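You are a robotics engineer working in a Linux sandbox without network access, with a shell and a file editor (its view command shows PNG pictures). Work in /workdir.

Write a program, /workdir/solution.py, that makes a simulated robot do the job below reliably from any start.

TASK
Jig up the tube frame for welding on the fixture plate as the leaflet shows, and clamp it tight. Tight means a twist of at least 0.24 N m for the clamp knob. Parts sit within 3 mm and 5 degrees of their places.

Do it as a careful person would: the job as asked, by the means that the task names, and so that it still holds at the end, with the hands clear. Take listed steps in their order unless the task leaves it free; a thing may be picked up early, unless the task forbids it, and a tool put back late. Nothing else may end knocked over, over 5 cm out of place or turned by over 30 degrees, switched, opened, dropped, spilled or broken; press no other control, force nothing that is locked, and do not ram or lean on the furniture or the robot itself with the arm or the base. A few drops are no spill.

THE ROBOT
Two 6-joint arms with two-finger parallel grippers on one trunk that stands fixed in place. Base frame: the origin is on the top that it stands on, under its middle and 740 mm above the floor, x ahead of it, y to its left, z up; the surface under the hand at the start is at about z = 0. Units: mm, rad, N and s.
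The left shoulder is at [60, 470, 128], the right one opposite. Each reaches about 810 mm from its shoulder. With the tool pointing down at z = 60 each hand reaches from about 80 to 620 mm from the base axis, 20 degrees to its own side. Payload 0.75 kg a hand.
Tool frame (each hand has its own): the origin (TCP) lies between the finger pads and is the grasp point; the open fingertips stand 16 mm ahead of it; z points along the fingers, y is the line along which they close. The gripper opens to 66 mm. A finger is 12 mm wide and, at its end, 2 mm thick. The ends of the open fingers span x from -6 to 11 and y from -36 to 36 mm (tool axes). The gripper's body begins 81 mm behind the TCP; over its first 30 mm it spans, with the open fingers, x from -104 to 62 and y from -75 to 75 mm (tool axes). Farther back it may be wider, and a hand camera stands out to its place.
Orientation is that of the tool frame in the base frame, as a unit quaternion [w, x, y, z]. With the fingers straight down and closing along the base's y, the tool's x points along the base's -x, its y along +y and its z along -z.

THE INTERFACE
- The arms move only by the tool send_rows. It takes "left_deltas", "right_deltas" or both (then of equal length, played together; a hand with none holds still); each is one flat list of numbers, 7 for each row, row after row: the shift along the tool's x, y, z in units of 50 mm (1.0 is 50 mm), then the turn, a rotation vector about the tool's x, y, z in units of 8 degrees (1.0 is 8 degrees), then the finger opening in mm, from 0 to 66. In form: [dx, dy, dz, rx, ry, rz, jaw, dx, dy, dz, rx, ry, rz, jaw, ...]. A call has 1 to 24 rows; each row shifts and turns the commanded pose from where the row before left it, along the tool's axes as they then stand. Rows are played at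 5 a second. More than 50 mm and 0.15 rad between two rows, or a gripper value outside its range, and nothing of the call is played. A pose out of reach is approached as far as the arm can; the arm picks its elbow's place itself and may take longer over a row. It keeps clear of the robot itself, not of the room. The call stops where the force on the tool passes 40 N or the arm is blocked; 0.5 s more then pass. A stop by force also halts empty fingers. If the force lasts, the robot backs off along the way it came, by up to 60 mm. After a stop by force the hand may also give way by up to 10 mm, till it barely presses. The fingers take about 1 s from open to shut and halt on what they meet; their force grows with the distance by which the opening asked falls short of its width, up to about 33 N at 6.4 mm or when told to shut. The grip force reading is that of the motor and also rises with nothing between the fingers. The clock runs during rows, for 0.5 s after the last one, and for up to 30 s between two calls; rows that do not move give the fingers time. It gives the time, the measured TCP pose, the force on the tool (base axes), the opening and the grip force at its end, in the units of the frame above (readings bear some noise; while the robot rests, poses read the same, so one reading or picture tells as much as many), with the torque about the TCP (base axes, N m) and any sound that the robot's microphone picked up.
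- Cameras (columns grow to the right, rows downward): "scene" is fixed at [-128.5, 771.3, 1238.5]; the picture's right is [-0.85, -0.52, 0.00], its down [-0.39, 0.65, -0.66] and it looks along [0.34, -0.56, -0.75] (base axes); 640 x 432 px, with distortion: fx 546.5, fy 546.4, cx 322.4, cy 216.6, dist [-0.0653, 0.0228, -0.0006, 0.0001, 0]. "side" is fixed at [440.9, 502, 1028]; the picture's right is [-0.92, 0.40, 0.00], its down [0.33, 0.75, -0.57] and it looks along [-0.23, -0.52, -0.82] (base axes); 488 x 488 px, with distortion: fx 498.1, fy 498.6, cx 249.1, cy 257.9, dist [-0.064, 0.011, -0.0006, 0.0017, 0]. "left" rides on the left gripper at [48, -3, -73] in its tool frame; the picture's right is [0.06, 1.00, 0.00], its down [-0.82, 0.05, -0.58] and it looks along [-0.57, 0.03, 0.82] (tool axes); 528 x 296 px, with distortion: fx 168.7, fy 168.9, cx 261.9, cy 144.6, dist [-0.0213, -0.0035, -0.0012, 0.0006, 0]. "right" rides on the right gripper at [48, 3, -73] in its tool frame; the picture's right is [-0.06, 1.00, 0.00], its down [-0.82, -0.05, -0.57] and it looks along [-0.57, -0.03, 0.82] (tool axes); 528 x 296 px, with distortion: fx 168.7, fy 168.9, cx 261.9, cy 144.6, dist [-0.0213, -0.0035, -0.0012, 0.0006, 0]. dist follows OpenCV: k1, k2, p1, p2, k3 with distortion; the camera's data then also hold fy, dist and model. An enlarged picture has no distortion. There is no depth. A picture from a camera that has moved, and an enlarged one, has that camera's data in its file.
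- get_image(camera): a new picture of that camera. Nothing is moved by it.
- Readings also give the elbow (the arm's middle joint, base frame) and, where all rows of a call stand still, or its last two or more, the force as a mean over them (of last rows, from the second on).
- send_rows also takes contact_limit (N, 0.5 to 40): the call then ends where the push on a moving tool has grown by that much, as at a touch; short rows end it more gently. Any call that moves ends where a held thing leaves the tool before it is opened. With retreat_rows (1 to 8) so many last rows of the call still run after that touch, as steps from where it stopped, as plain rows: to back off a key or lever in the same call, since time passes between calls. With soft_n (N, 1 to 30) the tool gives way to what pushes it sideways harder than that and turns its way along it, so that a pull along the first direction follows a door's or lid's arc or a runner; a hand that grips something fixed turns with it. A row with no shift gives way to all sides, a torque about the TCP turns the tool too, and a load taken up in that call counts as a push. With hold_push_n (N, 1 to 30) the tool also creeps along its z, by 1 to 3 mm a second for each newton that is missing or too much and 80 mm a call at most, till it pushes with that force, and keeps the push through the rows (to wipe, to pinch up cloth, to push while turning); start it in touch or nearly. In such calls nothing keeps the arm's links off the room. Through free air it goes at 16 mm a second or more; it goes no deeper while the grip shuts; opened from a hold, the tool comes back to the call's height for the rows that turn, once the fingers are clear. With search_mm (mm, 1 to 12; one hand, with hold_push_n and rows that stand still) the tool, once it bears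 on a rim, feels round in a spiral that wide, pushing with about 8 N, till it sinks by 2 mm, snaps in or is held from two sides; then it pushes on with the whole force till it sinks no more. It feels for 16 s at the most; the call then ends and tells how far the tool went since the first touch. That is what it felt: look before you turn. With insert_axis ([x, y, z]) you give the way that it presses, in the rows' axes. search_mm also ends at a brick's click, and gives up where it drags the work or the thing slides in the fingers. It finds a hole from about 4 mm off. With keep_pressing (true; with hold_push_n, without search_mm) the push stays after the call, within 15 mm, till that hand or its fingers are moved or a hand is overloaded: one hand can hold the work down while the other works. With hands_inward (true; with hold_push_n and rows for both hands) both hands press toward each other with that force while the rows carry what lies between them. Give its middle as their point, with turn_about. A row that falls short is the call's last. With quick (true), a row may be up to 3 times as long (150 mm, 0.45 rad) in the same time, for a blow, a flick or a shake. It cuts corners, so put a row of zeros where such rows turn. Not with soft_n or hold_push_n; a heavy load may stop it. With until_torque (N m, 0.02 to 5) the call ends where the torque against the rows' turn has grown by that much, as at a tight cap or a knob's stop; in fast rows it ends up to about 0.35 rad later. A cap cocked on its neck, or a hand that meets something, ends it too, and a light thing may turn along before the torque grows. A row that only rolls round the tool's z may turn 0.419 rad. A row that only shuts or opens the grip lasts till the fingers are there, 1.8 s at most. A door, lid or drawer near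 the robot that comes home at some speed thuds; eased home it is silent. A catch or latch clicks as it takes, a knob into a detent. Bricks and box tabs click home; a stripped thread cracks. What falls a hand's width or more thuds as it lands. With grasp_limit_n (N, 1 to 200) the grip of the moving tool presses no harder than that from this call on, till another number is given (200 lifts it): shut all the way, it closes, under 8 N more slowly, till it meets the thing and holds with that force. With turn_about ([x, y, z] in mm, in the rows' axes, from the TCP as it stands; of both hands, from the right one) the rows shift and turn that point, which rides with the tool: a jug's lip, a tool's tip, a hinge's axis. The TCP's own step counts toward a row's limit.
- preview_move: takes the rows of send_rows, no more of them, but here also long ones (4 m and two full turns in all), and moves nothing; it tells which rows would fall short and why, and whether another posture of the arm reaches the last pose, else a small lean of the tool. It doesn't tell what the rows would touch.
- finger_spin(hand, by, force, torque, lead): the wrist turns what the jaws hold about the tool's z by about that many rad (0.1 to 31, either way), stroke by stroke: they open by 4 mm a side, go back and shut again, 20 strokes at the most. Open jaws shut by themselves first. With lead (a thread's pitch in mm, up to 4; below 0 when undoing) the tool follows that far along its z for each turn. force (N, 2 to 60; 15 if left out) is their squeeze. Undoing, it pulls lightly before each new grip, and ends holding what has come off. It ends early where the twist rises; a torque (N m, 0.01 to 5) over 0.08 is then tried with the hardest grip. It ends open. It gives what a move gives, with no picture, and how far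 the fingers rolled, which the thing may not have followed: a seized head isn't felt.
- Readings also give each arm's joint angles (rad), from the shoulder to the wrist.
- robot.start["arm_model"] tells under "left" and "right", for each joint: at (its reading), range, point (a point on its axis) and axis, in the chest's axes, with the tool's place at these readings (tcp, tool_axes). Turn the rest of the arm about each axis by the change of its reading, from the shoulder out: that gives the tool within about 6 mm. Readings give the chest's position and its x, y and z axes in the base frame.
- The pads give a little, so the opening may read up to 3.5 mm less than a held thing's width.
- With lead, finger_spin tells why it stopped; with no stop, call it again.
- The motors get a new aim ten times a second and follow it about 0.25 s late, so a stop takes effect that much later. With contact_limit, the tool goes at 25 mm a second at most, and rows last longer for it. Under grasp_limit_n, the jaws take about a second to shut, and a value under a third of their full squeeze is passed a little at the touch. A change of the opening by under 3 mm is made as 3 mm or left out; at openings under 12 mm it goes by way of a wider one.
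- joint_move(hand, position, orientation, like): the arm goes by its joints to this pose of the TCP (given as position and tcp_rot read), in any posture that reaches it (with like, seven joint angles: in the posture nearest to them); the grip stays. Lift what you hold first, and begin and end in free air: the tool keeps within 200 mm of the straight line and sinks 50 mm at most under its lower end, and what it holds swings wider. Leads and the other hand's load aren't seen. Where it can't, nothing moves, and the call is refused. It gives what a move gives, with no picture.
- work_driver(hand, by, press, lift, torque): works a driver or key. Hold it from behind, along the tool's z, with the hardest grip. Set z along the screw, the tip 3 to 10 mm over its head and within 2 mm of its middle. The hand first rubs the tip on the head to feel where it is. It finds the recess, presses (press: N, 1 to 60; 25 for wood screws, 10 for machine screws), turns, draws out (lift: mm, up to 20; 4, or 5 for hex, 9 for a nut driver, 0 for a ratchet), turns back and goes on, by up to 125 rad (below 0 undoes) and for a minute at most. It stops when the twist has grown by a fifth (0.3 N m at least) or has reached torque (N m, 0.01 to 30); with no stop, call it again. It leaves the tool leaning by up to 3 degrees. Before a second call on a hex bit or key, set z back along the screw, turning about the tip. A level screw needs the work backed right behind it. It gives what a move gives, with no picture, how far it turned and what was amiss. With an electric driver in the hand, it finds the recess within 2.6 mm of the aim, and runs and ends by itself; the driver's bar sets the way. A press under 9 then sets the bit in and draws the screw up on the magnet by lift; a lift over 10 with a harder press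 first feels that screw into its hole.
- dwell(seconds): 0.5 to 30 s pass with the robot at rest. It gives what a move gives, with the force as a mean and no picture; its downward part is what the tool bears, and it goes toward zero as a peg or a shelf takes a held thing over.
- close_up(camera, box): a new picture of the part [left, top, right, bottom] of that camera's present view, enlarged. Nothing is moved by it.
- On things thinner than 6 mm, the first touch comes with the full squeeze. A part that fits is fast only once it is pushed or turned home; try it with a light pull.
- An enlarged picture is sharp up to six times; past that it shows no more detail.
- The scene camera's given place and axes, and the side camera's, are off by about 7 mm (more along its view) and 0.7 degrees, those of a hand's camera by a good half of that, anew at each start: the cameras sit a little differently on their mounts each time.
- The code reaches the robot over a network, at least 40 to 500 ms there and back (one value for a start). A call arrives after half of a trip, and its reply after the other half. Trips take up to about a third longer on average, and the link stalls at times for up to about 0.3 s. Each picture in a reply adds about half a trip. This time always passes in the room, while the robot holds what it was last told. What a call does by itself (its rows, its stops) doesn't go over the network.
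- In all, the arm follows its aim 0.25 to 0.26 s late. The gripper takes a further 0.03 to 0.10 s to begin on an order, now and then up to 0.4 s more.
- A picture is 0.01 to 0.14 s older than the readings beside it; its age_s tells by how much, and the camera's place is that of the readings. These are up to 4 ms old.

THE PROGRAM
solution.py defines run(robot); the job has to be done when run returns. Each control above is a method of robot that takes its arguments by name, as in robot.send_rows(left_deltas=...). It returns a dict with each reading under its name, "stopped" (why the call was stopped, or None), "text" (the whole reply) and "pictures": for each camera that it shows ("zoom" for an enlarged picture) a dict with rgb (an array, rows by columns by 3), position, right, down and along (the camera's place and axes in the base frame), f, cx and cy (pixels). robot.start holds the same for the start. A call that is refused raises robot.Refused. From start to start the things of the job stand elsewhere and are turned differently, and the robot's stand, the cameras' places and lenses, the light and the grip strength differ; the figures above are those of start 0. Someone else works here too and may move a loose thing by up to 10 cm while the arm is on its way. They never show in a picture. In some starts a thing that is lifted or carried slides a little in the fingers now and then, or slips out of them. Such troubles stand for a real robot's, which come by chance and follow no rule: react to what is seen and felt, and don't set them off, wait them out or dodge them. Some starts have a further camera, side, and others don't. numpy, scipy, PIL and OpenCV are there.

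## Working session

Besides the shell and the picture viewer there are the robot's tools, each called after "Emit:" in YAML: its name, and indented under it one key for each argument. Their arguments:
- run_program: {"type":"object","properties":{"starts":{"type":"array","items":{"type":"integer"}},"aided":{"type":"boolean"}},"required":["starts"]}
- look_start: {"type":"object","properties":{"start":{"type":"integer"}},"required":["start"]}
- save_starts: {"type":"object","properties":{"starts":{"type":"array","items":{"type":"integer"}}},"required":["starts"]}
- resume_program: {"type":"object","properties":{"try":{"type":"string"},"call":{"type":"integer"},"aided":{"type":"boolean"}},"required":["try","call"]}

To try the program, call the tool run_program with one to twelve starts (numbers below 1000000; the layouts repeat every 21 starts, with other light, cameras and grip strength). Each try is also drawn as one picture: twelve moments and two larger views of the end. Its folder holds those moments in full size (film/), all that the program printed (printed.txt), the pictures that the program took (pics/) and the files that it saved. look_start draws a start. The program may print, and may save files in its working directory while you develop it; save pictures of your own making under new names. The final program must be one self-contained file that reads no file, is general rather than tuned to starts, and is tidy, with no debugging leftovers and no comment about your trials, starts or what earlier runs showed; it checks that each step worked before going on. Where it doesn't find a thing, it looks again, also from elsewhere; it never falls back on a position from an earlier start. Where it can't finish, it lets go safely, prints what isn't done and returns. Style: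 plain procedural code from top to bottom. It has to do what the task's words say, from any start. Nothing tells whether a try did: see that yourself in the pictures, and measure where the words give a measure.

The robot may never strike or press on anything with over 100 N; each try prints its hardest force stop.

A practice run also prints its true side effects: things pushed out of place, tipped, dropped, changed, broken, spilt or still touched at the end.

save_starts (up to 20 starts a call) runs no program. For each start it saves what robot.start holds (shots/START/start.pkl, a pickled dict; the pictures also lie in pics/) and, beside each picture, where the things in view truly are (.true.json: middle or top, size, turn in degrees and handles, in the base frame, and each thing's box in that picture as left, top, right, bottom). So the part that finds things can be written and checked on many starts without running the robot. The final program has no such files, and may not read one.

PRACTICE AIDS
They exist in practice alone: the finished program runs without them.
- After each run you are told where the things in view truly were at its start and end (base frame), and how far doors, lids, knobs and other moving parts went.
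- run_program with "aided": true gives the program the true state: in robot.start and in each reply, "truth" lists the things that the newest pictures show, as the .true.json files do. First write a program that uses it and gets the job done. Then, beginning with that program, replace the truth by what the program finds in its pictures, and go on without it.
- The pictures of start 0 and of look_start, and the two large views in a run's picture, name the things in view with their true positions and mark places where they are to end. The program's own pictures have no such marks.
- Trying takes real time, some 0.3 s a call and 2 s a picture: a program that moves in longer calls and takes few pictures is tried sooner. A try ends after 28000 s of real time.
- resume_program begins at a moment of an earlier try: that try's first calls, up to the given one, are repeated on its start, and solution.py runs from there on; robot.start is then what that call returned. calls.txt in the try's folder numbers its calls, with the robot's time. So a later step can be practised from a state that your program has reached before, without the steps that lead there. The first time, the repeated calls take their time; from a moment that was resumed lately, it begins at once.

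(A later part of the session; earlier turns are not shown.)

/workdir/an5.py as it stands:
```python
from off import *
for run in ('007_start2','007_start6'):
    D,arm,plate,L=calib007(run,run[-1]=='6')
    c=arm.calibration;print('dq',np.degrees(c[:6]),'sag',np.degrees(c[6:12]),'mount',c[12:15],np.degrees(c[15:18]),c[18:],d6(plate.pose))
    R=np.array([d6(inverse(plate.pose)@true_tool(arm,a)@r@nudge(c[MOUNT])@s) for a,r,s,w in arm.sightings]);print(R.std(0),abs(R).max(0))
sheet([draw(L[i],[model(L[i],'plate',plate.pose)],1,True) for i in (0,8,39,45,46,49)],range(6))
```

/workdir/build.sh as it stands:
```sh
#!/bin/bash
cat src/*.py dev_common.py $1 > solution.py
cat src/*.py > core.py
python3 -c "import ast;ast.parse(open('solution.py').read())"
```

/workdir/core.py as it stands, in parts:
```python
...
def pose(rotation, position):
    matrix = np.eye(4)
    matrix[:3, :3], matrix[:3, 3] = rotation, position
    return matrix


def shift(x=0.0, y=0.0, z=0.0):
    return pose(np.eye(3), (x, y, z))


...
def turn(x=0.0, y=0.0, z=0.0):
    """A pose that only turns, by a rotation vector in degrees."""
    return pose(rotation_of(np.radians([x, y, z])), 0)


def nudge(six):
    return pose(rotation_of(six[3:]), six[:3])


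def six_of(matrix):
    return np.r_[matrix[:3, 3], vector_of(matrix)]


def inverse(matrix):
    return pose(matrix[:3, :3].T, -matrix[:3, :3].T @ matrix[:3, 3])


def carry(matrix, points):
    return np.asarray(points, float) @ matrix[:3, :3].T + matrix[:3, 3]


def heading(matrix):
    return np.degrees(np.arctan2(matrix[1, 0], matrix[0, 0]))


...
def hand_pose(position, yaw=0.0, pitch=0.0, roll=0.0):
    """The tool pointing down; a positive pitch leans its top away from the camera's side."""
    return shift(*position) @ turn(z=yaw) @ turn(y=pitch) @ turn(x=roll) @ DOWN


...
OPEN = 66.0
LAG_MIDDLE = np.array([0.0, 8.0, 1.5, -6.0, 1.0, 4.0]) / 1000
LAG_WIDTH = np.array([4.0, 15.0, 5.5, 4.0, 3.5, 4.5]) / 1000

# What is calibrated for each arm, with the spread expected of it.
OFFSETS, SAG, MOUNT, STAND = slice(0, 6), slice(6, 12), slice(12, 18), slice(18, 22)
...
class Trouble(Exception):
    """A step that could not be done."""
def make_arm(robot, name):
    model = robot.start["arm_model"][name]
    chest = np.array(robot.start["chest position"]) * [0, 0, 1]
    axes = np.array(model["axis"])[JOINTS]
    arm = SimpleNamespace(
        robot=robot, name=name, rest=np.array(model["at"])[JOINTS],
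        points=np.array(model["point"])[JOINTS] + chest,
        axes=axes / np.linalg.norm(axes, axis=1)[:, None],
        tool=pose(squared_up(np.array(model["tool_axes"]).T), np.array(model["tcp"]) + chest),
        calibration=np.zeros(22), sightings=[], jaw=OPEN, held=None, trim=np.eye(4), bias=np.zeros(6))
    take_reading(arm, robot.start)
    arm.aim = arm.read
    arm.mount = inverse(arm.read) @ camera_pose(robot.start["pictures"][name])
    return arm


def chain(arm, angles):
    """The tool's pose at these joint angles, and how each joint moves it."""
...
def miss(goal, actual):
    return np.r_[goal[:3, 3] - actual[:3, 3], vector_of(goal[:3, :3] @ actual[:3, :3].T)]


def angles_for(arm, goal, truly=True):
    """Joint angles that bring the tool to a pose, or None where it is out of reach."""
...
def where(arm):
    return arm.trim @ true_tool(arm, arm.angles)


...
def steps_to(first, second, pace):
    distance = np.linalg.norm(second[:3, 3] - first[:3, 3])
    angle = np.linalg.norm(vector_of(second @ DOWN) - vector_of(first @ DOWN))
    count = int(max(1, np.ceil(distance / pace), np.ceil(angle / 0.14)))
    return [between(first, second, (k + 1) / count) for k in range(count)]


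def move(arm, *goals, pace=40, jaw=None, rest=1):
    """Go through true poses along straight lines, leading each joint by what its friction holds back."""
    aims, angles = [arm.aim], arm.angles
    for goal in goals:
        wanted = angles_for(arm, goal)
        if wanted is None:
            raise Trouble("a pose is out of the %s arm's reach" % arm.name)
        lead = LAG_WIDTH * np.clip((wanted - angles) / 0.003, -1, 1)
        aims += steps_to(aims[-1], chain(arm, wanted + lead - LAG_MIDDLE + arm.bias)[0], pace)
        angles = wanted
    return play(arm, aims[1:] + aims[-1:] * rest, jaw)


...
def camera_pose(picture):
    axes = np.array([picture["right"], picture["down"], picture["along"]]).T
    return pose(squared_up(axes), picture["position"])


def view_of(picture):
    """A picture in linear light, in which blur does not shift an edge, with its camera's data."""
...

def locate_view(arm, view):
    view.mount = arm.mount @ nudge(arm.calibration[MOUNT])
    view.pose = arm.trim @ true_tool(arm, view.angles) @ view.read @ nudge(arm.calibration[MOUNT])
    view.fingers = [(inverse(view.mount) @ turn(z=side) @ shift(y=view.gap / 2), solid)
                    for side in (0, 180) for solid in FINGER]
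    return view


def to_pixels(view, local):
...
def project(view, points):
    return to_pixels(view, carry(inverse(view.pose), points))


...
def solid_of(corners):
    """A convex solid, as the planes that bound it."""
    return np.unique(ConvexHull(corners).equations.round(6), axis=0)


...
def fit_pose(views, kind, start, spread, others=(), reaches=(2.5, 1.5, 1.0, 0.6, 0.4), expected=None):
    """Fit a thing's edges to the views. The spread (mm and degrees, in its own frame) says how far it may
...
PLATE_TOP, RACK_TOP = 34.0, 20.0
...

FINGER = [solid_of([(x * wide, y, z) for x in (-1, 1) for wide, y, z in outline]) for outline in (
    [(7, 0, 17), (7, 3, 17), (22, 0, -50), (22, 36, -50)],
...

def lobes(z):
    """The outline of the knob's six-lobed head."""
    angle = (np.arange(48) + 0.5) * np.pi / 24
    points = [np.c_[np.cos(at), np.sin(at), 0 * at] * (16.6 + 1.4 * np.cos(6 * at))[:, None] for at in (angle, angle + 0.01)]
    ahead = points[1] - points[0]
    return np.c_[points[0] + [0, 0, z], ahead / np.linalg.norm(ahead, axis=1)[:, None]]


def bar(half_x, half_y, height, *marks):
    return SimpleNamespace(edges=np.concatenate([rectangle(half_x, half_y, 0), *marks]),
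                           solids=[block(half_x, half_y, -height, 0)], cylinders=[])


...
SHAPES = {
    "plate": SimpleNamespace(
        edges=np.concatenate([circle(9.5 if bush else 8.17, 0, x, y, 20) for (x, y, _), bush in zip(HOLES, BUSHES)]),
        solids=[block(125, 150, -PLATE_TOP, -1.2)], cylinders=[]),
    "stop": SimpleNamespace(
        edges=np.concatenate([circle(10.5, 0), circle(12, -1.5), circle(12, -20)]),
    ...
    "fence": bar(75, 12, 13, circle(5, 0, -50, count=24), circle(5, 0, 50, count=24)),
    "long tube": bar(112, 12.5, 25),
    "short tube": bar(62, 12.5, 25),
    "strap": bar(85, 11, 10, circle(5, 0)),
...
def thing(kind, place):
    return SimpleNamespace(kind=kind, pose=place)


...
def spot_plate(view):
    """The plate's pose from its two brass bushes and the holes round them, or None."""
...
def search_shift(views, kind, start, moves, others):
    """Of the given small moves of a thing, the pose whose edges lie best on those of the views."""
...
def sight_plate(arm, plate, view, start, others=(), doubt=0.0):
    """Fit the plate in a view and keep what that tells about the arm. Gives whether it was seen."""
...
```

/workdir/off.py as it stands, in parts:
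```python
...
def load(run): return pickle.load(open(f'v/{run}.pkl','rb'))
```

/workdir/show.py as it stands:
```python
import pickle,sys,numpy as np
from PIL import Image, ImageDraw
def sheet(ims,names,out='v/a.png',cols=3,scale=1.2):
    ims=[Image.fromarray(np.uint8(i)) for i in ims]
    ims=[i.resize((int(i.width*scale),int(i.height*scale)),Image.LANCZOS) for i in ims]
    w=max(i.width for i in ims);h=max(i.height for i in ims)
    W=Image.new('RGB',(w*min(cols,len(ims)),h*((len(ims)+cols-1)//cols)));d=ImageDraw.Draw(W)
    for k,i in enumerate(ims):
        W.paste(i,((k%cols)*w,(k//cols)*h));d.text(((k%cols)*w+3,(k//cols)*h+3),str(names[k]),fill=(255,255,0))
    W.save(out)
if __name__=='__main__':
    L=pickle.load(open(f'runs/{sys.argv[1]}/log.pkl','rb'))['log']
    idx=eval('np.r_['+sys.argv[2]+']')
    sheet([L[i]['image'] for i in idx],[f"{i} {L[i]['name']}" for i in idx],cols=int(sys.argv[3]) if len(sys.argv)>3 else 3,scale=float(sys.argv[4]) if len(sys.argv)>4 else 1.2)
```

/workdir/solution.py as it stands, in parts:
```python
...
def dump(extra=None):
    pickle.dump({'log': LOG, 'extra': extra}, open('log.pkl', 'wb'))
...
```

View /workdir/v/a.png

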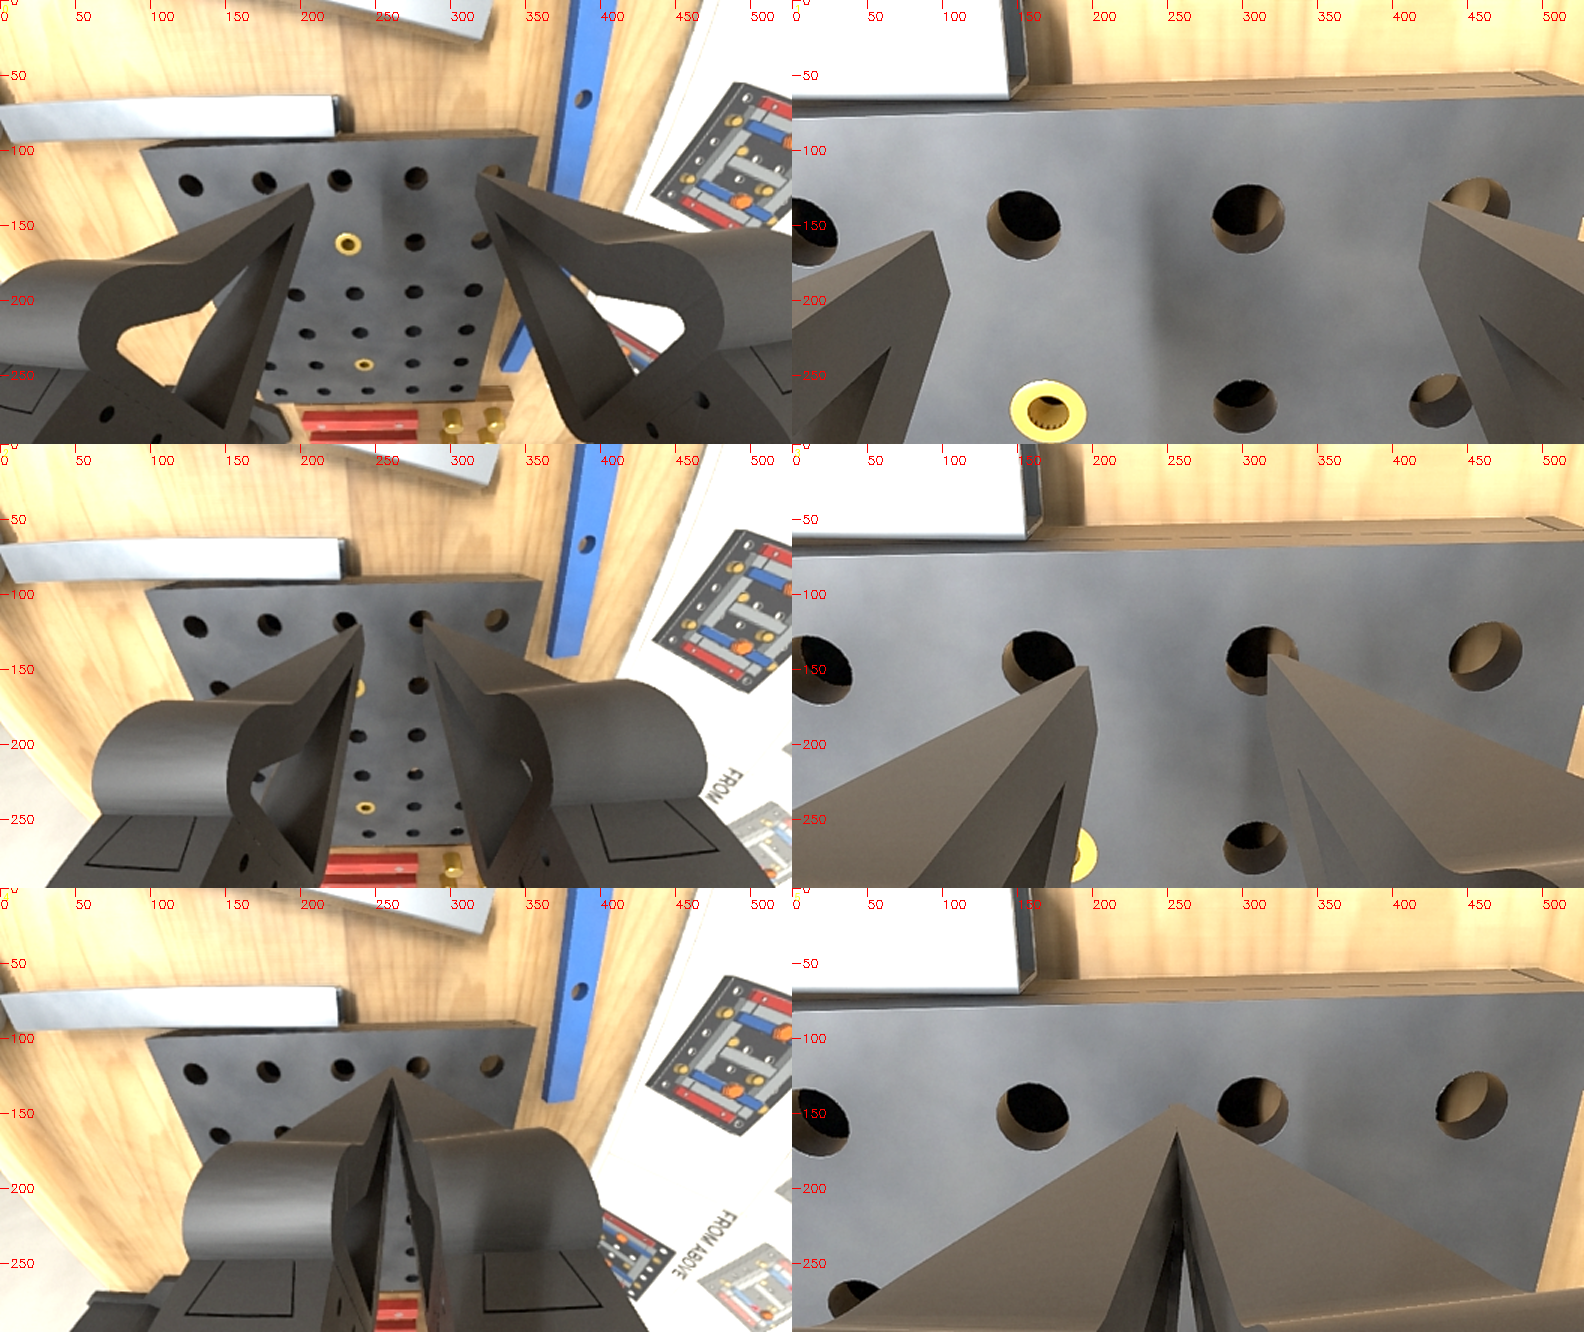

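```bash
cd /workdir && cat > an8.py <<'E'
from off import *
S,arm,plate,L=load('007_start2')
def tri(name,obs):
    f=lambda p:np.concatenate([to_pixels(L[i],carry(inverse(L[i].mount),p+np.array([0,s*L[i].gap/2,0])))-np.array(u) for i,s,u in obs])
    r=least_squares(f,[10,5,-10.]);print(name,r.x,np.abs(r.fun).max().round(1))
Z=lambda x,y:((x-792+.5)/1.5-.5,(y%444+.5)/1.5-.5)
R=lambda x,y:((x+.5)/1.5-.5,(y%444+.5)/1.5-.5)
tri('R tip near',[(40,1,Z(1434,202)),(46,1,Z(1268,654))])
tri('L tip near',[(40,-1,Z(933,231)),(46,-1,Z(1088,666))])
tri('R tip far',[(40,1,Z(1419,266)),(46,1,Z(1268,716))])
tri('L tip far',[(40,-1,Z(950,293)),(46,-1,Z(1098,728))])
tri('R concave',[(39,1,R(607,243)),(45,1,R(487,694)),(49,1,R(418,1141))])
tri('L concave',[(39,-1,R(168,264)),(45,-1,R(294,704)),(49,-1,R(366,1143))])
tri('R bulge far',[(39,1,R(723,310)),(45,1,R(553,762))])
tri('R bulge base near',[(45,1,R(707,800)),(49,1,R(603,1248))])
tri('L bulge base near',[(45,-1,R(93,814)),(49,-1,R(198,1257))])
tri('R window apex',[(39,1,R(493,210)),(45,1,R(432,657))])
tri('R window base',[(39,1,R(622,385)),(45,1,R(487,843))])
tri('L window base',[(39,-1,R(222,427)),(45,-1,R(315,871))])
tri('L window base near',[(39,-1,R(160,395)),(45,-1,R(268,835))])
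D=pickle.load(open('runs/007_start2/log.pkl','rb'))
sheet([d['image'] for d in D['log'] if d['name']=='scene'],range(4),cols=2,scale=1.1)
E
python3 an8.py
```

```text
R tip near [11.05 -0.79 12.04] 0.3
L tip near [ 9.28 -0.32 15.06] 0.2
R tip far [-0.29 -0.34 15.58] 0.6
L tip far [-0.05 -0.06 14.35] 0.5
R concave [ 22.39   5.05 -41.59] 0.4
L concave [ 25.86  -3.22 -45.52] 1.3
R bulge far [ 25.34   7.71 -57.22] 1.1
R bulge base near [ 23.3   23.86 -61.4 ] 1.4
L bulge base near [ 27.89 -18.6  -63.15] 1.1
R window apex [ 3.44  1.06 -1.98] 0.0
R window base [  7.94   2.2  -58.81] 2.3
L window base [-12.98  -6.2  -56.89] 0.3
L window base near [  3.43 -10.88 -56.26] 1.8
```

View /workdir/v/a.png

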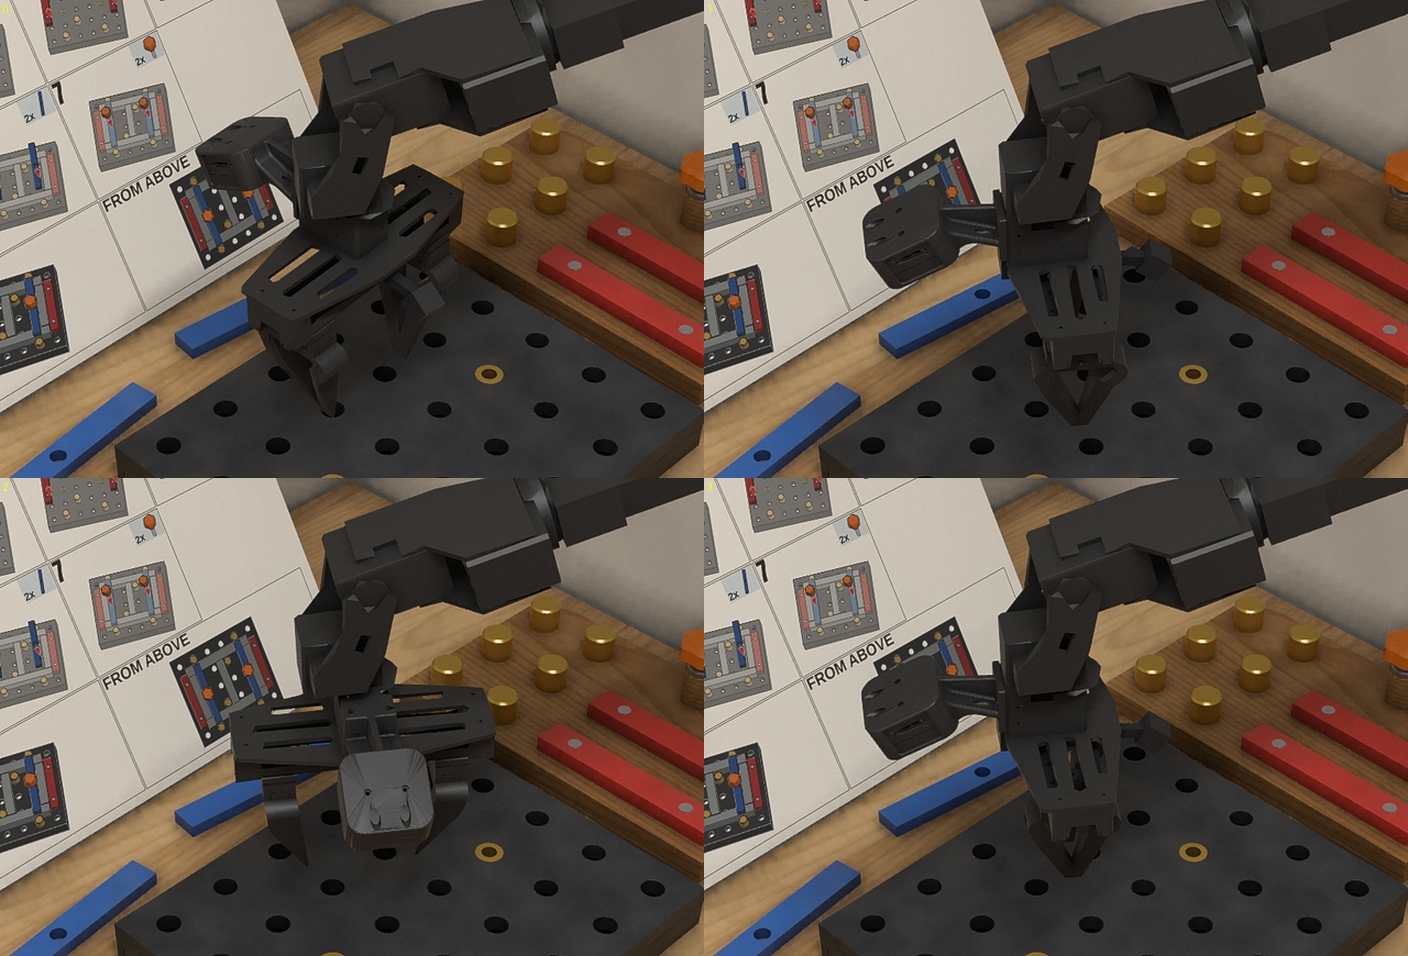

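```bash
cd /workdir
python3 - <<'E'
s=open('src/c_parts.py').read()
old=s[s.index("FINGER = "):s.index("def lobes")]
new='''FINGER = [solid_of([(x, y, z) for back, front, thick, z in levels for x in (back, front) for y in (0, thick)])
          for levels in ([(-2, 11, 2, 16), (-22, 25, 22, -45)], [(-25, 29, 23, -42), (-25, 29, 26, -85)])]


'''
s=s.replace(old,new).replace('bar(112, 12.5, 25)','bar(112, 12, 25)').replace('bar(62, 12.5, 25)','bar(62, 12, 25)')
open('src/c_parts.py','w').write(s)
s=open('src/a_base.py').read()
s=s.replace('''LAG_MIDDLE = np.array([0.0, 8.0, 1.5, -6.0, 1.0, 4.0]) / 1000
LAG_WIDTH = np.array([4.0, 15.0, 5.5, 4.0, 3.5, 4.5]) / 1000
''','''# How far each joint stays off its command after it has turned down (first row) and up (second row).
LAG = np.array([[4.0, 23.0, 7.0, -2.0, 4.5, 8.5], [-4.0, -7.0, -4.0, -10.0, -2.5, -0.5]]) / 1000
''')
s=s.replace("bias=np.zeros(6))","lag=LAG.copy())")
i=s.index("def move(")
s=s[:i]+'''def command_for(arm, angles, way):
    """The command that brings each joint to its angle against its friction, coming the given way (-1 to 1)."""
    return chain(arm, angles - (arm.lag[0] * (1 - way) + arm.lag[1] * (1 + way)) / 2)[0]


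def move(arm, *goals, pace=40, jaw=None, rest=1, learn=True):
    """Go through true poses along straight lines, leading each joint by what its friction holds back."""
    aims, angles = [arm.aim], arm.angles
    for goal in goals:
        start, angles = angles, angles_for(arm, goal)
        if angles is None:
            raise Trouble("a pose is out of the %s arm's reach" % arm.name)
        way = np.clip((angles - start) / 0.0007, -1, 1)
        if pace < 20:
            aims += steps_to(aims[-1], command_for(arm, start, way), 40)
        aims += steps_to(aims[-1], command_for(arm, angles, way), pace)
    reply = play(arm, aims[1:] + aims[-1:] * rest, jaw)
    if learn and rest and not reply["stopped"]:
        for row, sign in enumerate((-1, 1)):
            arm.lag[row] += (way == sign) * 0.8 * (arm.angles - angles)
        arm.lag = np.clip(arm.lag, LAG - 0.012, LAG + 0.012)
    return reply
'''
open('src/a_base.py','w').write(s)
s=open('src/b_vision.py').read()
s=s.replace('''def locate_view(arm, view):''','''def look_at(arm, points, margin=6):
    """An enlarged view that holds these points of the base frame, as far as the camera sees them."""
    lens = SimpleNamespace(**vars(arm.lens))
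    lens.pose = where(arm) @ arm.mount @ nudge(arm.calibration[MOUNT])
    size = np.array(lens.image.shape[1::-1])
    pixels = np.clip(project(lens, points), 0, size)
    half = size * np.clip(((np.ptp(pixels, axis=0) + 2 * margin) / size).max(), 1 / 6, 0.95) / 2
    middle = np.clip((pixels.min(0) + pixels.max(0)) / 2, half, size - half)
    return look(arm, np.r_[middle - half, middle + half].round())


def locate_view(arm, view):''')
open('src/b_vision.py','w').write(s)
s=open('src/a_base.py').read()
s=s.replace('''    arm.mount = inverse(arm.read) @ camera_pose(robot.start["pictures"][name])
''','''    arm.lens = view_of(robot.start["pictures"][name])
    arm.mount = inverse(arm.read) @ arm.lens.pose
''')
open('src/a_base.py','w').write(s)
E
cat > dev_common.py <<'E'


import pickle, time
np.set_printoptions(suppress=True, linewidth=200, precision=2)
LOG = []; CALLS = []; TAG = ['']
def d6(T): return six_of(T)*[1,1,1,57.3,57.3,57.3]
KIND={'round stop':'stop','fence bar':'fence','clamp strap':'strap','clamp knob':'knob','long tube':'long tube','short tube':'short tube'}
def truth_things(T):
    T=T['things'] if isinstance(T,dict) else T
    return [thing(KIND[t['name']],shift(*t['centre'][:2],t['foot_top_z'][1])@turn(z=t['yaw']+(90 if t['name']=='fence bar' else 0))) for t in T if t['name'] in KIND]
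def keep(name, view, **k):
    d = dict(vars(view)); d['image'] = np.round(view.image**(1/2.2)*255).astype(np.uint8); d.update(k); d['name'] = name; d['call']=len(CALLS)
    LOG.append(d)
_play, _look = play, look
def play(arm, aims, jaw=None, **o):
    r = _play(arm, aims, jaw, **o)
    CALLS.append(dict(tag=TAG[0], arm=arm.name, aim=aims[-1], n=len(aims), angles=arm.angles, true=where(arm), o=o, lag=arm.lag.copy(), r={k: v for k, v in r.items() if k not in ('pictures', 'truth')}))
    if r['stopped']: print('STOPPED', TAG[0], r['stopped'])
    return r
def look(arm, box=None):
    v = _look(arm, box); keep(TAG[0], v, arm=arm.name, tool=where(arm)); return v
EXTRA = {}
def run(robot):
    try:
        experiment(robot)
    except Exception as e:
        import traceback; print('CRASH', traceback.format_exc()[-700:])
    finally:
        pickle.dump({'log': LOG, 'extra': robot.start, 'calls': CALLS, 'more': EXTRA}, open('log.pkl', 'wb'))
E
cat > exp3.py <<'E'
def calibrate(arm):
    move(arm,hand_pose([220,-215,280]));v=look(arm);P=spot_plate(v)
    plate=thing('plate',shift(*P[:2,3],PLATE_TOP)@turn(z=heading(P)))
    sight_plate(arm,plate,v,P,doubt=3)
    for d,yaw,pitch,roll in (((-45,0,120),0,0,0),((0,0,60),0,25,0),((0,-70,60),90,-15,0),((80,-70,60),90,20,0),((-60,80,60),-90,20,0),((-60,-60,60),0,-25,-20),((20,80,60),0,0,20)):
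        move(arm,hand_pose(plate.pose[:3,3]+d,yaw,pitch,roll),rest=2)
        sight_plate(arm,plate,look(arm,[100,10,428,194]),plate.pose,doubt=12)
    x,y,z,yaw=arm.calibration[STAND];plate.pose=inverse(nudge([x,y,0,0,0,yaw]))@plate.pose;arm.calibration[STAND]=[0,0,z,0]
    return plate
def outline(t): return carry(t.pose,SHAPES[t.kind].edges[:,:3])
def experiment(robot):
    arm=make_arm(robot,'right');left=make_arm(robot,'left')
    move(left,hand_pose([300,470,260]))
    TAG[0]='cal';plate=calibrate(arm);EXTRA.update(cal=arm.calibration,plate=plate.pose)
    TT=truth_things(robot.start['truth']);placed=[]
    stops=[t for t in TT if t.kind=='stop']
    for k,(t,(px,py),off) in enumerate(zip(stops,((100,75),(-100,75),(50,-25),(-50,25),(100,-75),(-100,-75)),((0,0),(1,0),(0,1.5),(-2.2,0),(0,-3),(0,0)))):
        TAG[0]='pick%d'%k;arm.trim=np.eye(4)
        H=lambda p: hand_pose(p,90,20)@shift(-3,0,0)
        move(arm,H(np.r_[where(arm)[:2,3],130]),H(t.pose[:3,3]+[0,0,50]),jaw=42,rest=2)
        v=look_at(arm,outline(t),20);o=[x for x in TT if x is not t]
        st=search_shift([v],'stop',t.pose,[shift(x,y) for x in range(-10,11) for y in range(-10,11)],o)
        f=fit_pose([v],'stop',st,np.array([3,3,.3,.01,.01,.01]),o);t.pose=f.pose
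        G=H(t.pose[:3,3]+[0,0,0])
        move(arm,shift(z=12)@G,pace=15);move(arm,G,pace=10,rest=2);e0=miss(G,where(arm))[:3]
        r=play(arm,[arm.aim],jaw=0);r=play(arm,[arm.aim]*2)
        e1=miss(G,where(arm))[:3];grip=inverse(where(arm))@t.pose
        print(k,'share',round(f.share,2),'e',e0,e1,'gap',arm.gap,r['right_finger_force'])
        v=look_at(arm,outline(t))
        W=where(arm);TAG[0]='lift%d'%k
        move(arm,shift(z=20)@W,pace=5,learn=False);move(arm,shift(z=70)@W)
        goal=plate.pose@shift(px+off[0],py+off[1],20);goal[:3,:3]=t.pose[:3,:3]
        TAG[0]='hover%d'%k
        move(arm,shift(z=55)@goal@inverse(grip));move(arm,shift(z=21)@goal@inverse(grip),pace=15,rest=2)
        t.pose=where(arm)@grip;v=look_at(arm,outline(t))
        E=shift(z=0)@t.pose;E[:3,:3]=where(arm)[:3,:3]@turn(y=-20)[:3,:3]@turn(x=180)[:3,:3]
        f=fit_pose([v],'stop',t.pose,np.array([2,2,2,3,3,.01]),[],(1.5,1,.6,.3,.2));t.pose=f.pose
        g2=inverse(where(arm))@t.pose
        v=look(arm,[100,0,428,184]);fp=fit_pose([v],'plate',plate.pose,np.array([2,2,2,.5,.5,.5]),placed+[t],(1.5,1,.7,.5))
        print('  inhand',d6(inverse(grip)@g2),round(f.share,2),'plate',d6(inverse(plate.pose)@fp.pose),round(fp.share,2))
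        arm.trim=plate.pose@inverse(fp.pose);grip=g2
        tip=lambda:carry(inverse(plate.pose)@where(arm)@grip,[0,0,-34])-[px,py,0]
        TAG[0]='down%d'%k;s=''
        for h in (18,16.5,15):
            move(arm,shift(z=h)@goal@inverse(grip),pace=10,rest=2);s+=str(tip())
        print('  ',s);s=''
        for h in (11,7,3,-2,-8):
            r=move(arm,shift(z=h)@goal@inverse(grip),pace=4,rest=2,learn=False);s+=str(tip())+' %.0f '%arm.force[2]
        print('  ',s)
        look_at(arm,outline(t))
        if tip()[2]>-10:
            TAG[0]='search%d'%k
            r=play(arm,[arm.aim]*4,hold_push_n=10,search_mm=4,insert_axis=list(map(float,where(arm)[:3,:3].T@[0,0,-1])));print('  search',tip(),r['stopped'],r['text'][:150].replace('\n',' '))
            a=arm.read;r=play(arm,[arm.aim]*3);print('  after',tip())
        TAG[0]='free%d'%k
        W=where(arm);move(arm,W,learn=False);play(arm,[arm.aim],jaw=40);move(arm,shift(z=50)@W,pace=15)
        t.pose=plate.pose@shift(px,py,20);v=look_at(arm,outline(t));placed.append(t)
        f=fit_pose([v],'stop',t.pose,np.array([2,2,2,1,1,.01]),[]);print('  end',d6(inverse(t.pose)@f.pose),round(f.share,2))
        if k>=3 and r['stopped']: break
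E
./build.sh exp3.py && sed -n '/^def make_arm/,/^    return arm/p' core.py | tail -6
```

```text
        calibration=np.zeros(22), sightings=[], jaw=OPEN, held=None, trim=np.eye(4), lag=LAG.copy())
    take_reading(arm, robot.start)
    arm.aim = arm.read
    arm.lens = view_of(robot.start["pictures"][name])
    arm.mount = inverse(arm.read) @ arm.lens.pose
    return arm
```

Emit:
run_program:
  starts: [2]
  aided: true

```text
start 2: the program ran to its end; ended at 121 s after 79 calls; force stops 4, the hardest at 56 N; side effects: none; picture: runs/008_start2/film.png
truly, at the start (base frame, mm): round stop middle [404.0, -407.0, 23.0], turned -90.0 degrees; round stop middle [404.0, -464.0, 23.0], turned -90.0 degrees; round stop middle [403.0, -521.0, 23.0], turned -90.0 degrees; round stop middle [459.0, -408.0, 23.0], turned -90.0 degrees; round stop middle [459.0, -465.0, 23.0], turned -90.0 degrees; round stop middle [458.0, -522.0, 23.0], turned -90.0 degrees; fence bar middle [284.0, -406.0, 20.0], turned -90.0 degrees; fence bar middle [284.0, -463.0, 20.0], turned -90.0 degrees; long tube middle [187.0, -33.0, 13.0], turned -2.0 degrees; long tube middle [279.0, 38.0, 13.0], turned -13.0 degrees; short tube middle [232.0, 116.0, 13.0], turned 4.0 degrees; short tube middle [420.0, 146.0, 13.0], turned -1.0 degrees; short tube middle [227.0, 184.0, 13.0], turned 2.0 degrees; clamp strap middle [462.0, -31.0, 5.0], turned -83.0 degrees; clamp strap middle [482.0, -252.0, 5.0], turned -96.0 degrees; clamp knob middle [238.0, -526.0, 41.0], turned -90.0 degrees
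truly, at the end (base frame, mm): round stop middle [400.0, -125.0, 35.0], turned -90.0 degrees; round stop middle [403.0, -464.0, 23.0], turned -103.0 degrees; round stop middle [403.0, -521.0, 23.0], turned -90.0 degrees; round stop middle [459.0, -408.0, 23.0], turned -90.0 degrees; round stop middle [459.0, -465.0, 23.0], turned -90.0 degrees; round stop middle [458.0, -522.0, 23.0], turned -90.0 degrees; fence bar middle [284.0, -406.0, 20.0], turned -90.0 degrees; fence bar middle [284.0, -463.0, 20.0], turned -90.0 degrees; long tube middle [187.0, -33.0, 13.0], turned -2.0 degrees; long tube middle [279.0, 38.0, 13.0], turned -13.0 degrees; short tube middle [232.0, 116.0, 13.0], turned 4.0 degrees; short tube middle [420.0, 146.0, 13.0], turned -1.0 degrees; short tube middle [227.0, 184.0, 13.0], turned 2.0 degrees; clamp strap middle [462.0, -31.0, 5.0], turned -83.0 degrees; clamp strap middle [482.0, -252.0, 5.0], turned -96.0 degrees; clamp knob middle [238.0, -526.0, 41.0], turned -90.0 degrees
0 share 0.86 e [-0.09 -0.02  0.33] [-0.34  0.87  0.68] gap 22.8 32.8
  inhand [-0.45 -0.48  0.34 -0.03  0.15 -0.  ] 0.91 plate [0.71 0.07 0.14 0.1  0.06 0.07] 0.99
   [-0.5  -0.72  3.3 ][0.33 0.59 1.95][ 0.96 -0.72 -0.7 ]
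   [-0.39 -0.16 -1.7 ] 2 [-0.11 -0.25 -4.16] 3 [-0.38  0.19 -9.02] 2 [  0.15   0.34 -13.24] 3 [  0.22   0.23 -14.18] 15 
  end [ 0.28 -0.53 -0.34  0.23  0.2   0.  ] 0.96
1 share 0.81 e [-0.23  1.08  0.36] [-0.23  1.15  0.86] gap 22.8 33.5
STOPPED lift1 stopped in row 3 (right hand): the held thing left the tool; the commanded pose is now the measured one
  inhand [-0.46 -0.13  0.03 -0.99  1.07 -0.  ] 0.2 plate [0.7  0.77 0.61 0.27 0.15 0.03] 0.98
   [ 3.13 -0.84  3.9 ][0.75 1.7  1.31][ 0.44 -1.62 -1.29]
   [ 0.73 -0.05 -2.2 ] 1 [ 1.61  1.31 -5.84] 4 [  2.14   1.05 -11.41] 2 [  1.99   2.01 -15.13] 4 [  1.94   2.19 -19.08] 12 
STOPPED free1 stopped in row 4 (right hand): the force on the tool passed its limit at 46 N (the readings are from after the stop); the commanded pose is now the measured one
  end [-1.33  0.19 -0.16 -0.15 -0.15 -0.  ] 0.37
STOPPED pick2 stopped in row 3 (right hand): the force on the tool passed its limit at 56 N (the readings are from after the stop); the commanded pose is now the measured one
STOPPED pick2 stopped in row 5 (right hand): the force on the tool passed its limit at 42 N (the readings are from after the stop); the commanded pose is now the measured one
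STOPPED pick2 stopped in row 6 (right hand): the force on the tool passed its limit at 42 N (the readings are from after the stop); the commanded pose is now the measured one
2 share 0.0 e [ 191.71 -380.55  -11.47] [ 191.02 -379.85  -12.7 ] gap 0.0 23.9
CRASH Traceback (most recent call last):
  File "solution.py", line 599, in run
    experiment(robot)
    ~~~~~~~~~~^^^^^^^
  File "solution.py", line 637, in experiment
    move(arm,shift(z=55)@goal@inverse(grip));move(arm,shift(z=21)@goal@inverse(grip),pace=15,rest=2)
    ~~~~^^^^^^^^^^^^^^^^^^^^^^^^^^^^^^^^^^^^
  File "solution.py", line 211, in move
    raise Trouble("a pose is out of the %s arm's reach" % arm.name)
<run_path>.Trouble: a pose is out of the right arm's reach
```

```bash
cd /workdir && python3 - <<'E'
import pickle,numpy as np
from core import *
np.set_printoptions(suppress=True,linewidth=200,precision=1)
D=pickle.load(open('runs/008_start2/log.pkl','rb'))
print([(i,d['name']) for i,d in enumerate(D['log'])][8:])
for c in D['calls']:
    if c['tag'] in('pick0','lift0','pick1','lift1','hover1','free1','pick2'):
        r=c['r'];print(c['tag'],c['n'],c['true'][:3,3],'aim-read',c['aim'][:3,3]-r['right_position'],np.array(r['right_force']),r['right_finger_gap'],r['right_finger_force'])
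print([c for c in D['calls'] if c['tag']=='lift1'][0]['r']['text'][:700])
E
python3 show.py 008_start2 8:20 3 0.9
```

```text
[(8, 'pick0'), (9, 'pick0'), (10, 'hover0'), (11, 'hover0'), (12, 'down0'), (13, 'free0'), (14, 'pick1'), (15, 'pick1'), (16, 'hover1'), (17, 'hover1'), (18, 'down1'), (19, 'free1'), (20, 'pick2'), (21, 'pick2')]
pick0 23 [ 405.3 -403.9   87.9] aim-read [-1.9 -0.9  7.5] [ 7.2  4.2 -0.5] 41.9 0.0
pick0 5 [ 397.6 -411.6   50.7] aim-read [-0.6 -0.9 -3.9] [-0.2  1.2  3.4] 41.9 0.0
pick0 5 [ 400.5 -411.1   38.9] aim-read [-1.2 -0.9 -3.8] [0.  1.5 3.8] 41.9 0.1
pick0 1 [ 400.8 -412.    38.6] aim-read [-1.4 -0.  -3.4] [1.9 2.2 7.5] 22.8 33.3
pick0 2 [ 400.8 -412.    38.6] aim-read [-1.4 -0.  -3.4] [3.3 3.2 9.5] 22.8 32.8
lift0 6 [ 401.9 -411.1   57.4] aim-read [ 2.   2.3 12.2] [ 0.6 -0.4 -6.3] 22.8 32.7
lift0 3 [ 401.1 -411.2  108.6] aim-read [ 1.1  2.  10.9] [ 1.1 -0.4 -6.9] 22.8 33.3
pick1 12 [ 402.6 -458.4   91.4] aim-read [ 0.7 -1.9  7.5] [8.2 2.7 0. ] 42.6 0.0
pick1 5 [ 398.8 -467.3   54.9] aim-read [-0.  -2.2 -3.6] [0.9 1.3 4.5] 42.6 0.0
pick1 5 [ 399.3 -469.3   38.8] aim-read [-0.5 -1.1 -2.5] [2.  0.5 3.6] 42.6 0.2
pick1 1 [ 399.3 -469.3   38.3] aim-read [-0.6 -1.  -2.1] [2.1 2.7 6. ] 22.8 33.2
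pick1 2 [ 399.3 -469.3   38.3] aim-read [-0.6 -1.  -2. ] [1.6 1.3 6.7] 22.8 33.5
lift1 6 [ 398.  -468.9   57.1] aim-read [ 3.8  0.9 11.2] [ 1.1  0.  -6.6] 22.8 33.4
lift1 3 [ 400.1 -468.3  106.8] aim-read [ 0.3  1.1 11.5] [-3.5 -1.5 -1. ] 0.0 23.3
hover1 11 [ 202.1 -129.6  105.1] aim-read [-2.9  3.   0.6] [-2.3 -8.4 -2.6] 0.0 23.1
hover1 6 [ 201.2 -128.1   72.3] aim-read [-1.6  0.4 -1.5] [0.1 1.2 2.6] 0.0 23.0
free1 2 [ 202.2 -126.7   47.1] aim-read [-0.7  2.8  6.5] [0.3 3.1 0. ] 0.0 23.4
free1 1 [ 200.6 -126.7   47.2] aim-read [0.8 2.9 6.5] [-1.3  1.  -1.9] 11.6 0.0
free1 6 [ 200.5 -126.6   47.6] aim-read [ 2.7  1.4 62.1] [-0.5  1.4  0.1] 11.9 0.0
pick2 17 [ 201.3 -126.1   50.3] aim-read [ 211.6 -390.6   47.9] [2.3 7.  7.8] 11.9 0.1
pick2 31 [ 201.3 -126.7   49.9] aim-read [ 202.  -380.3    9.4] [-2.2 -3.6 -7. ] 11.9 0.0
pick2 47 [ 201.3 -127.6   50.4] aim-read [ 202.2 -379.6   -3.5] [-1.9 -5.4 -6.9] 11.9 0.0
pick2 1 [ 202.1 -128.5   51.7] aim-read [-0.8  0.9 -1.2] [-0.7 -3.2  1.4] 0.0 24.7
pick2 2 [ 202.  -128.3   51.7] aim-read [-0.8  0.7 -1.2] [-0.3 -3.3  0.1] 0.0 23.9
time: 80.9
left_position: [294.7, 466.4, 265.2]
left_tcp_rot: [0.008, 0.001, 1.0, -0.001]
left_force: [0.6, -1.0, -0.1]
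left_moment: [0.0, 0.01, 0.01]
left_finger_gap: 66.0
left_finger_force: 0.0
left_joint angles: [0.014, -0.412, 0.0, 1.855, 0.002, 1.684, 0.012]
left_elbow: [-6.0, 471.0, 426.9]
right_position: [398.6, -461.4, 54.2]
right_tcp_rot: [-0.104, -0.682, 0.715, -0.109]
right_force: [1.1, 0.0, -6.6]
right_moment: [0.06, -0.25, 0.01]
right_finger_gap: 22.8
right_finger_force: 33.4
right_joint angles: [0.199, 0.136, 0.0, 2.046, -0.344, 1.049, -1.14]
right_elbow: [158.0, -449.9, 416.9]
right joints allow a turn about the tool's z of: [4.189, -1.92]
chest position: [0.0, -0.1, 127.9]
ch
```

View /workdir/v/a.png

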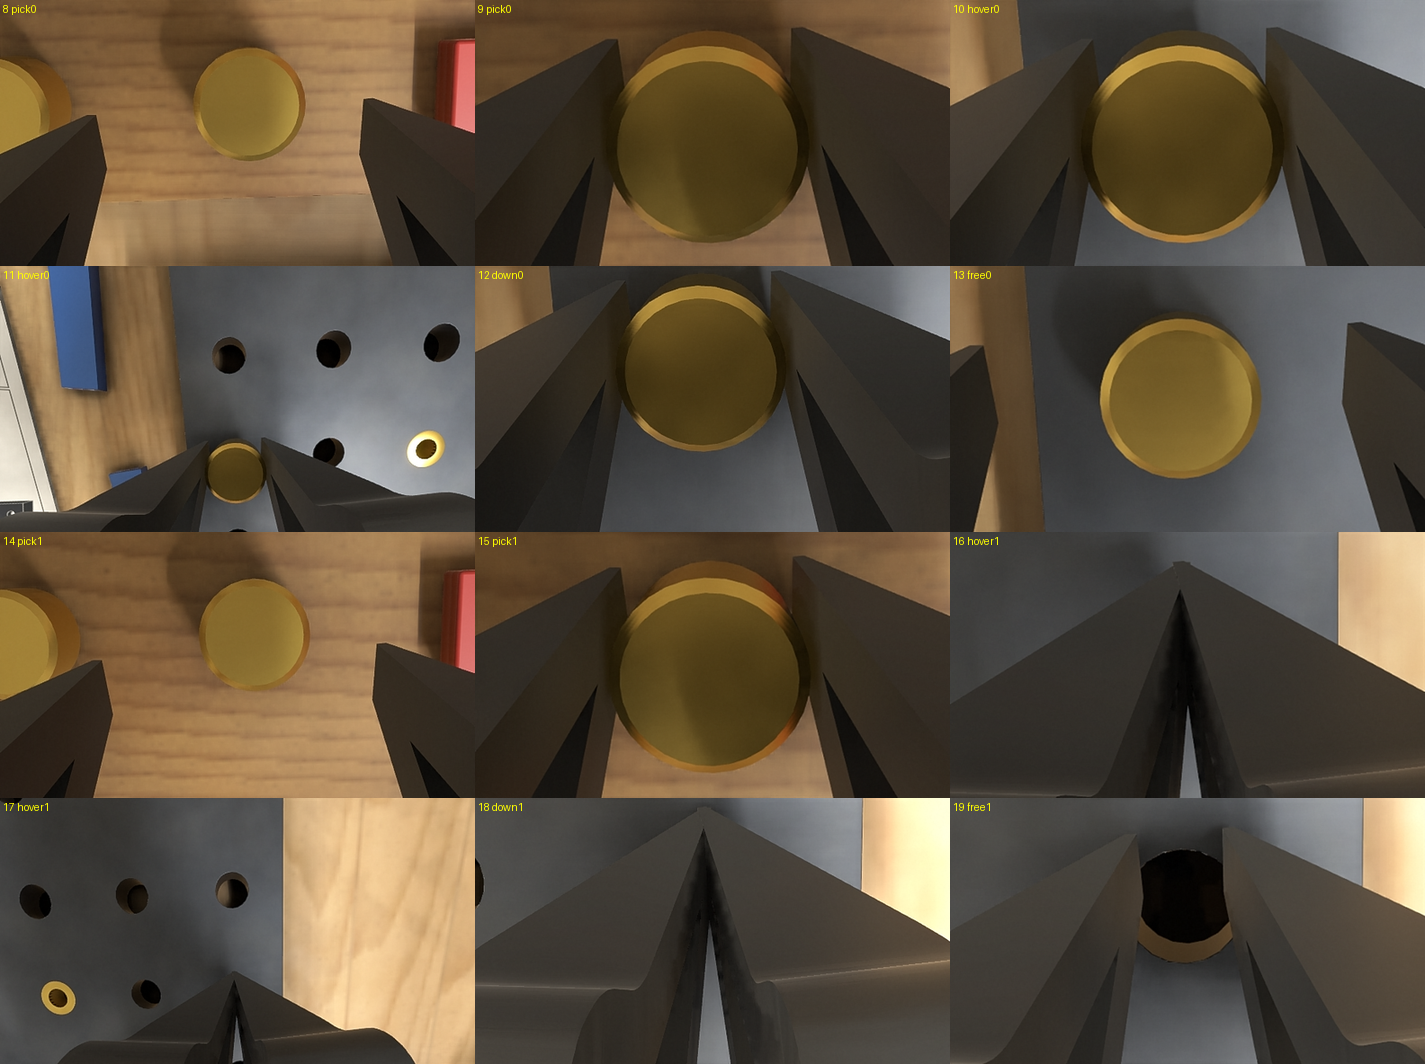

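```bash
cd /workdir && cat > an9.py <<'E'
from off import *
np.set_printoptions(suppress=True,linewidth=200,precision=1,formatter={'float':lambda x:'%6.1f'%x})
D=pickle.load(open('runs/008_start2/log.pkl','rb'));arm=make_arm(SimpleNamespace(start=D['extra']),'right')
def ik(T,q):
    for i in range(10):
        M,J=chain(arm,q);q=q+np.linalg.solve(J,miss(T,M))
    return q
prev=None;A=[];B=[]
for c in D['calls']:
    if c['arm']!='right' : continue
    if c['r']['stopped']: prev=None;continue
    q=c['angles'];cmd=ik(c['aim'],q)
    if prev is not None and c['tag'][:-1] in('down','hover'): print(c['tag'],c['n'],'dcmd',(cmd-prev[1])*1e3,'dq',(q-prev[0])*1e3,'e',(q-cmd)*1e3)
    prev=q,cmd
    if c['tag']!='pick2':
        J=chain(arm,q)[1];w=np.r_[np.array(c['r']['right_force'])/1000,c['r']['right_moment']];A.append(q-cmd);B.append(J.T@w)
A=np.array(A);B=np.array(B)
for j in range(6):
    p=np.polyfit(A[:,j],B[:,j],1);print(j,p[0].round(1),(-p[1]/p[0]*1e3).round(1),((B[:,j]-np.polyval(p,A[:,j])).std()/p[0]*1e3).round(1))
E
python3 an9.py
```

```text
hover0 9 dcmd [ 522.4  606.3 -896.0  112.8  459.3  396.6] dq [ 519.3  579.6 -896.9  112.0  460.6  382.9] e [  -5.7   -0.4    6.8   -4.0   -4.5   -8.6]
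hover0 6 dcmd [   2.9   16.6   85.4    2.0 -102.1   25.0] dq [   4.3   24.9   71.9    1.2  -93.5   33.2] e [  -4.3    7.9   -6.6   -4.8    4.1   -0.4]
down0 4 dcmd [  -6.9  -23.6    3.0   -5.5   -6.3  -14.0] dq [  -1.6   -0.9    1.0   -2.5   -0.6  -10.7] e [   0.9   30.7   -8.6   -1.7    9.8    2.8]
down0 4 dcmd [  -0.7   -1.5    4.7    5.3   -8.5    7.2] dq [  -1.9   -0.0    2.3    5.0  -10.4    1.6] e [  -0.3   32.2  -10.9   -2.0    8.0   -2.8]
down0 4 dcmd [   5.2   -0.4    4.9   -7.9   -3.3    1.7] dq [   0.6   -0.3   10.6   -6.9  -10.1    5.2] e [  -4.9   32.3   -5.2   -0.9    1.3    0.8]
down0 4 dcmd [  -0.6   30.4    2.7    6.0   -4.8   -3.4] dq [   3.1    0.0    3.7   -0.4   -2.2   -0.6] e [  -1.2    1.9   -4.2   -7.3    3.9    3.6]
down0 5 dcmd [  -3.8    3.9    6.6    0.1  -10.2    5.4] dq [  -0.8    2.6    3.5    0.5   -6.2    2.3] e [   1.8    0.6   -7.4   -6.9    7.9    0.5]
down0 5 dcmd [   0.0    4.0    6.4    0.1  -10.1    2.3] dq [   0.3    8.8    1.0    1.6   -6.1    2.0] e [   2.2    5.4  -12.7   -5.4   11.9    0.1]
down0 5 dcmd [   0.0    5.2    7.6    0.1  -12.5    2.9] dq [  -0.5    4.0    6.7   -0.2  -12.7    3.0] e [   1.6    4.2  -13.6   -5.7   11.7    0.3]
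down0 6 dcmd [   0.0    6.6    8.6    0.0  -14.8    3.4] dq [  -0.2   -0.5    4.0   -0.1   -4.8    0.2] e [   1.4   -2.9  -18.2   -5.8   21.7   -3.0]
hover1 6 dcmd [  -7.2   40.5   61.0    8.8 -102.7   10.1] dq [  -0.6   44.0   48.5    7.0  -93.8   10.9] e [   4.1    0.3   -4.4  -16.2    6.9    2.8]
down1 4 dcmd [  11.5    6.3  -14.6  -30.8   11.3   11.6] dq [   7.7    4.7   -0.1  -27.0    0.0   13.4] e [   0.4   -1.4   10.1  -12.4   -4.3    4.6]
down1 4 dcmd [  -6.7    2.8   -0.4   18.4  -12.3   -0.5] dq [  -0.6    7.2   -3.9   14.5   -5.3    3.7] e [   6.5    3.0    6.6  -16.3    2.7    8.7]
down1 4 dcmd [  -2.2  -27.1   15.5    0.7   -0.2   -3.5] dq [  -2.1   -0.3   12.0    0.1   -4.6   -2.3] e [   6.5   29.8    3.1  -16.8   -1.7    9.9]
down1 4 dcmd [   0.3   31.8   -5.8   -0.0  -12.2   -0.3] dq [  -0.0    1.1   -0.2    0.9   -7.4    0.0] e [   6.1   -0.9    8.7  -15.9    3.1   10.3]
down1 5 dcmd [   0.4    6.0   10.7   -5.7  -11.1    6.7] dq [  -1.5    3.6    5.5    0.3  -17.7    0.2] e [   4.2   -3.3    3.4   -9.9   -3.6    3.8]
down1 5 dcmd [   5.6    6.1    5.0   -1.6  -11.0    1.6] dq [   1.5   12.6    2.3   -4.9   -8.8    5.8] e [   0.1    3.1    0.7  -13.2   -1.3    8.1]
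down1 5 dcmd [  -4.9    7.8    6.0    7.2  -13.7   -3.5] dq [  -0.1    4.3    5.5    1.8  -15.1    0.1] e [   4.9   -0.5    0.2  -18.5   -2.7   11.7]
down1 5 dcmd [   0.9    9.7    6.9   -0.3  -16.4    4.7] dq [  -0.0    5.7    5.1    0.3  -12.1   -0.2] e [   4.0   -4.4   -1.6  -17.9    1.5    6.8]
0 59.1 -2.8 6.1
1 62.4 14.8 23.6
2 204.6 0.8 7.2
3 -3.6 5.8 -48.9
4 -48.9 1.8 -19.1
5 0.8 -1.3 36.0
```

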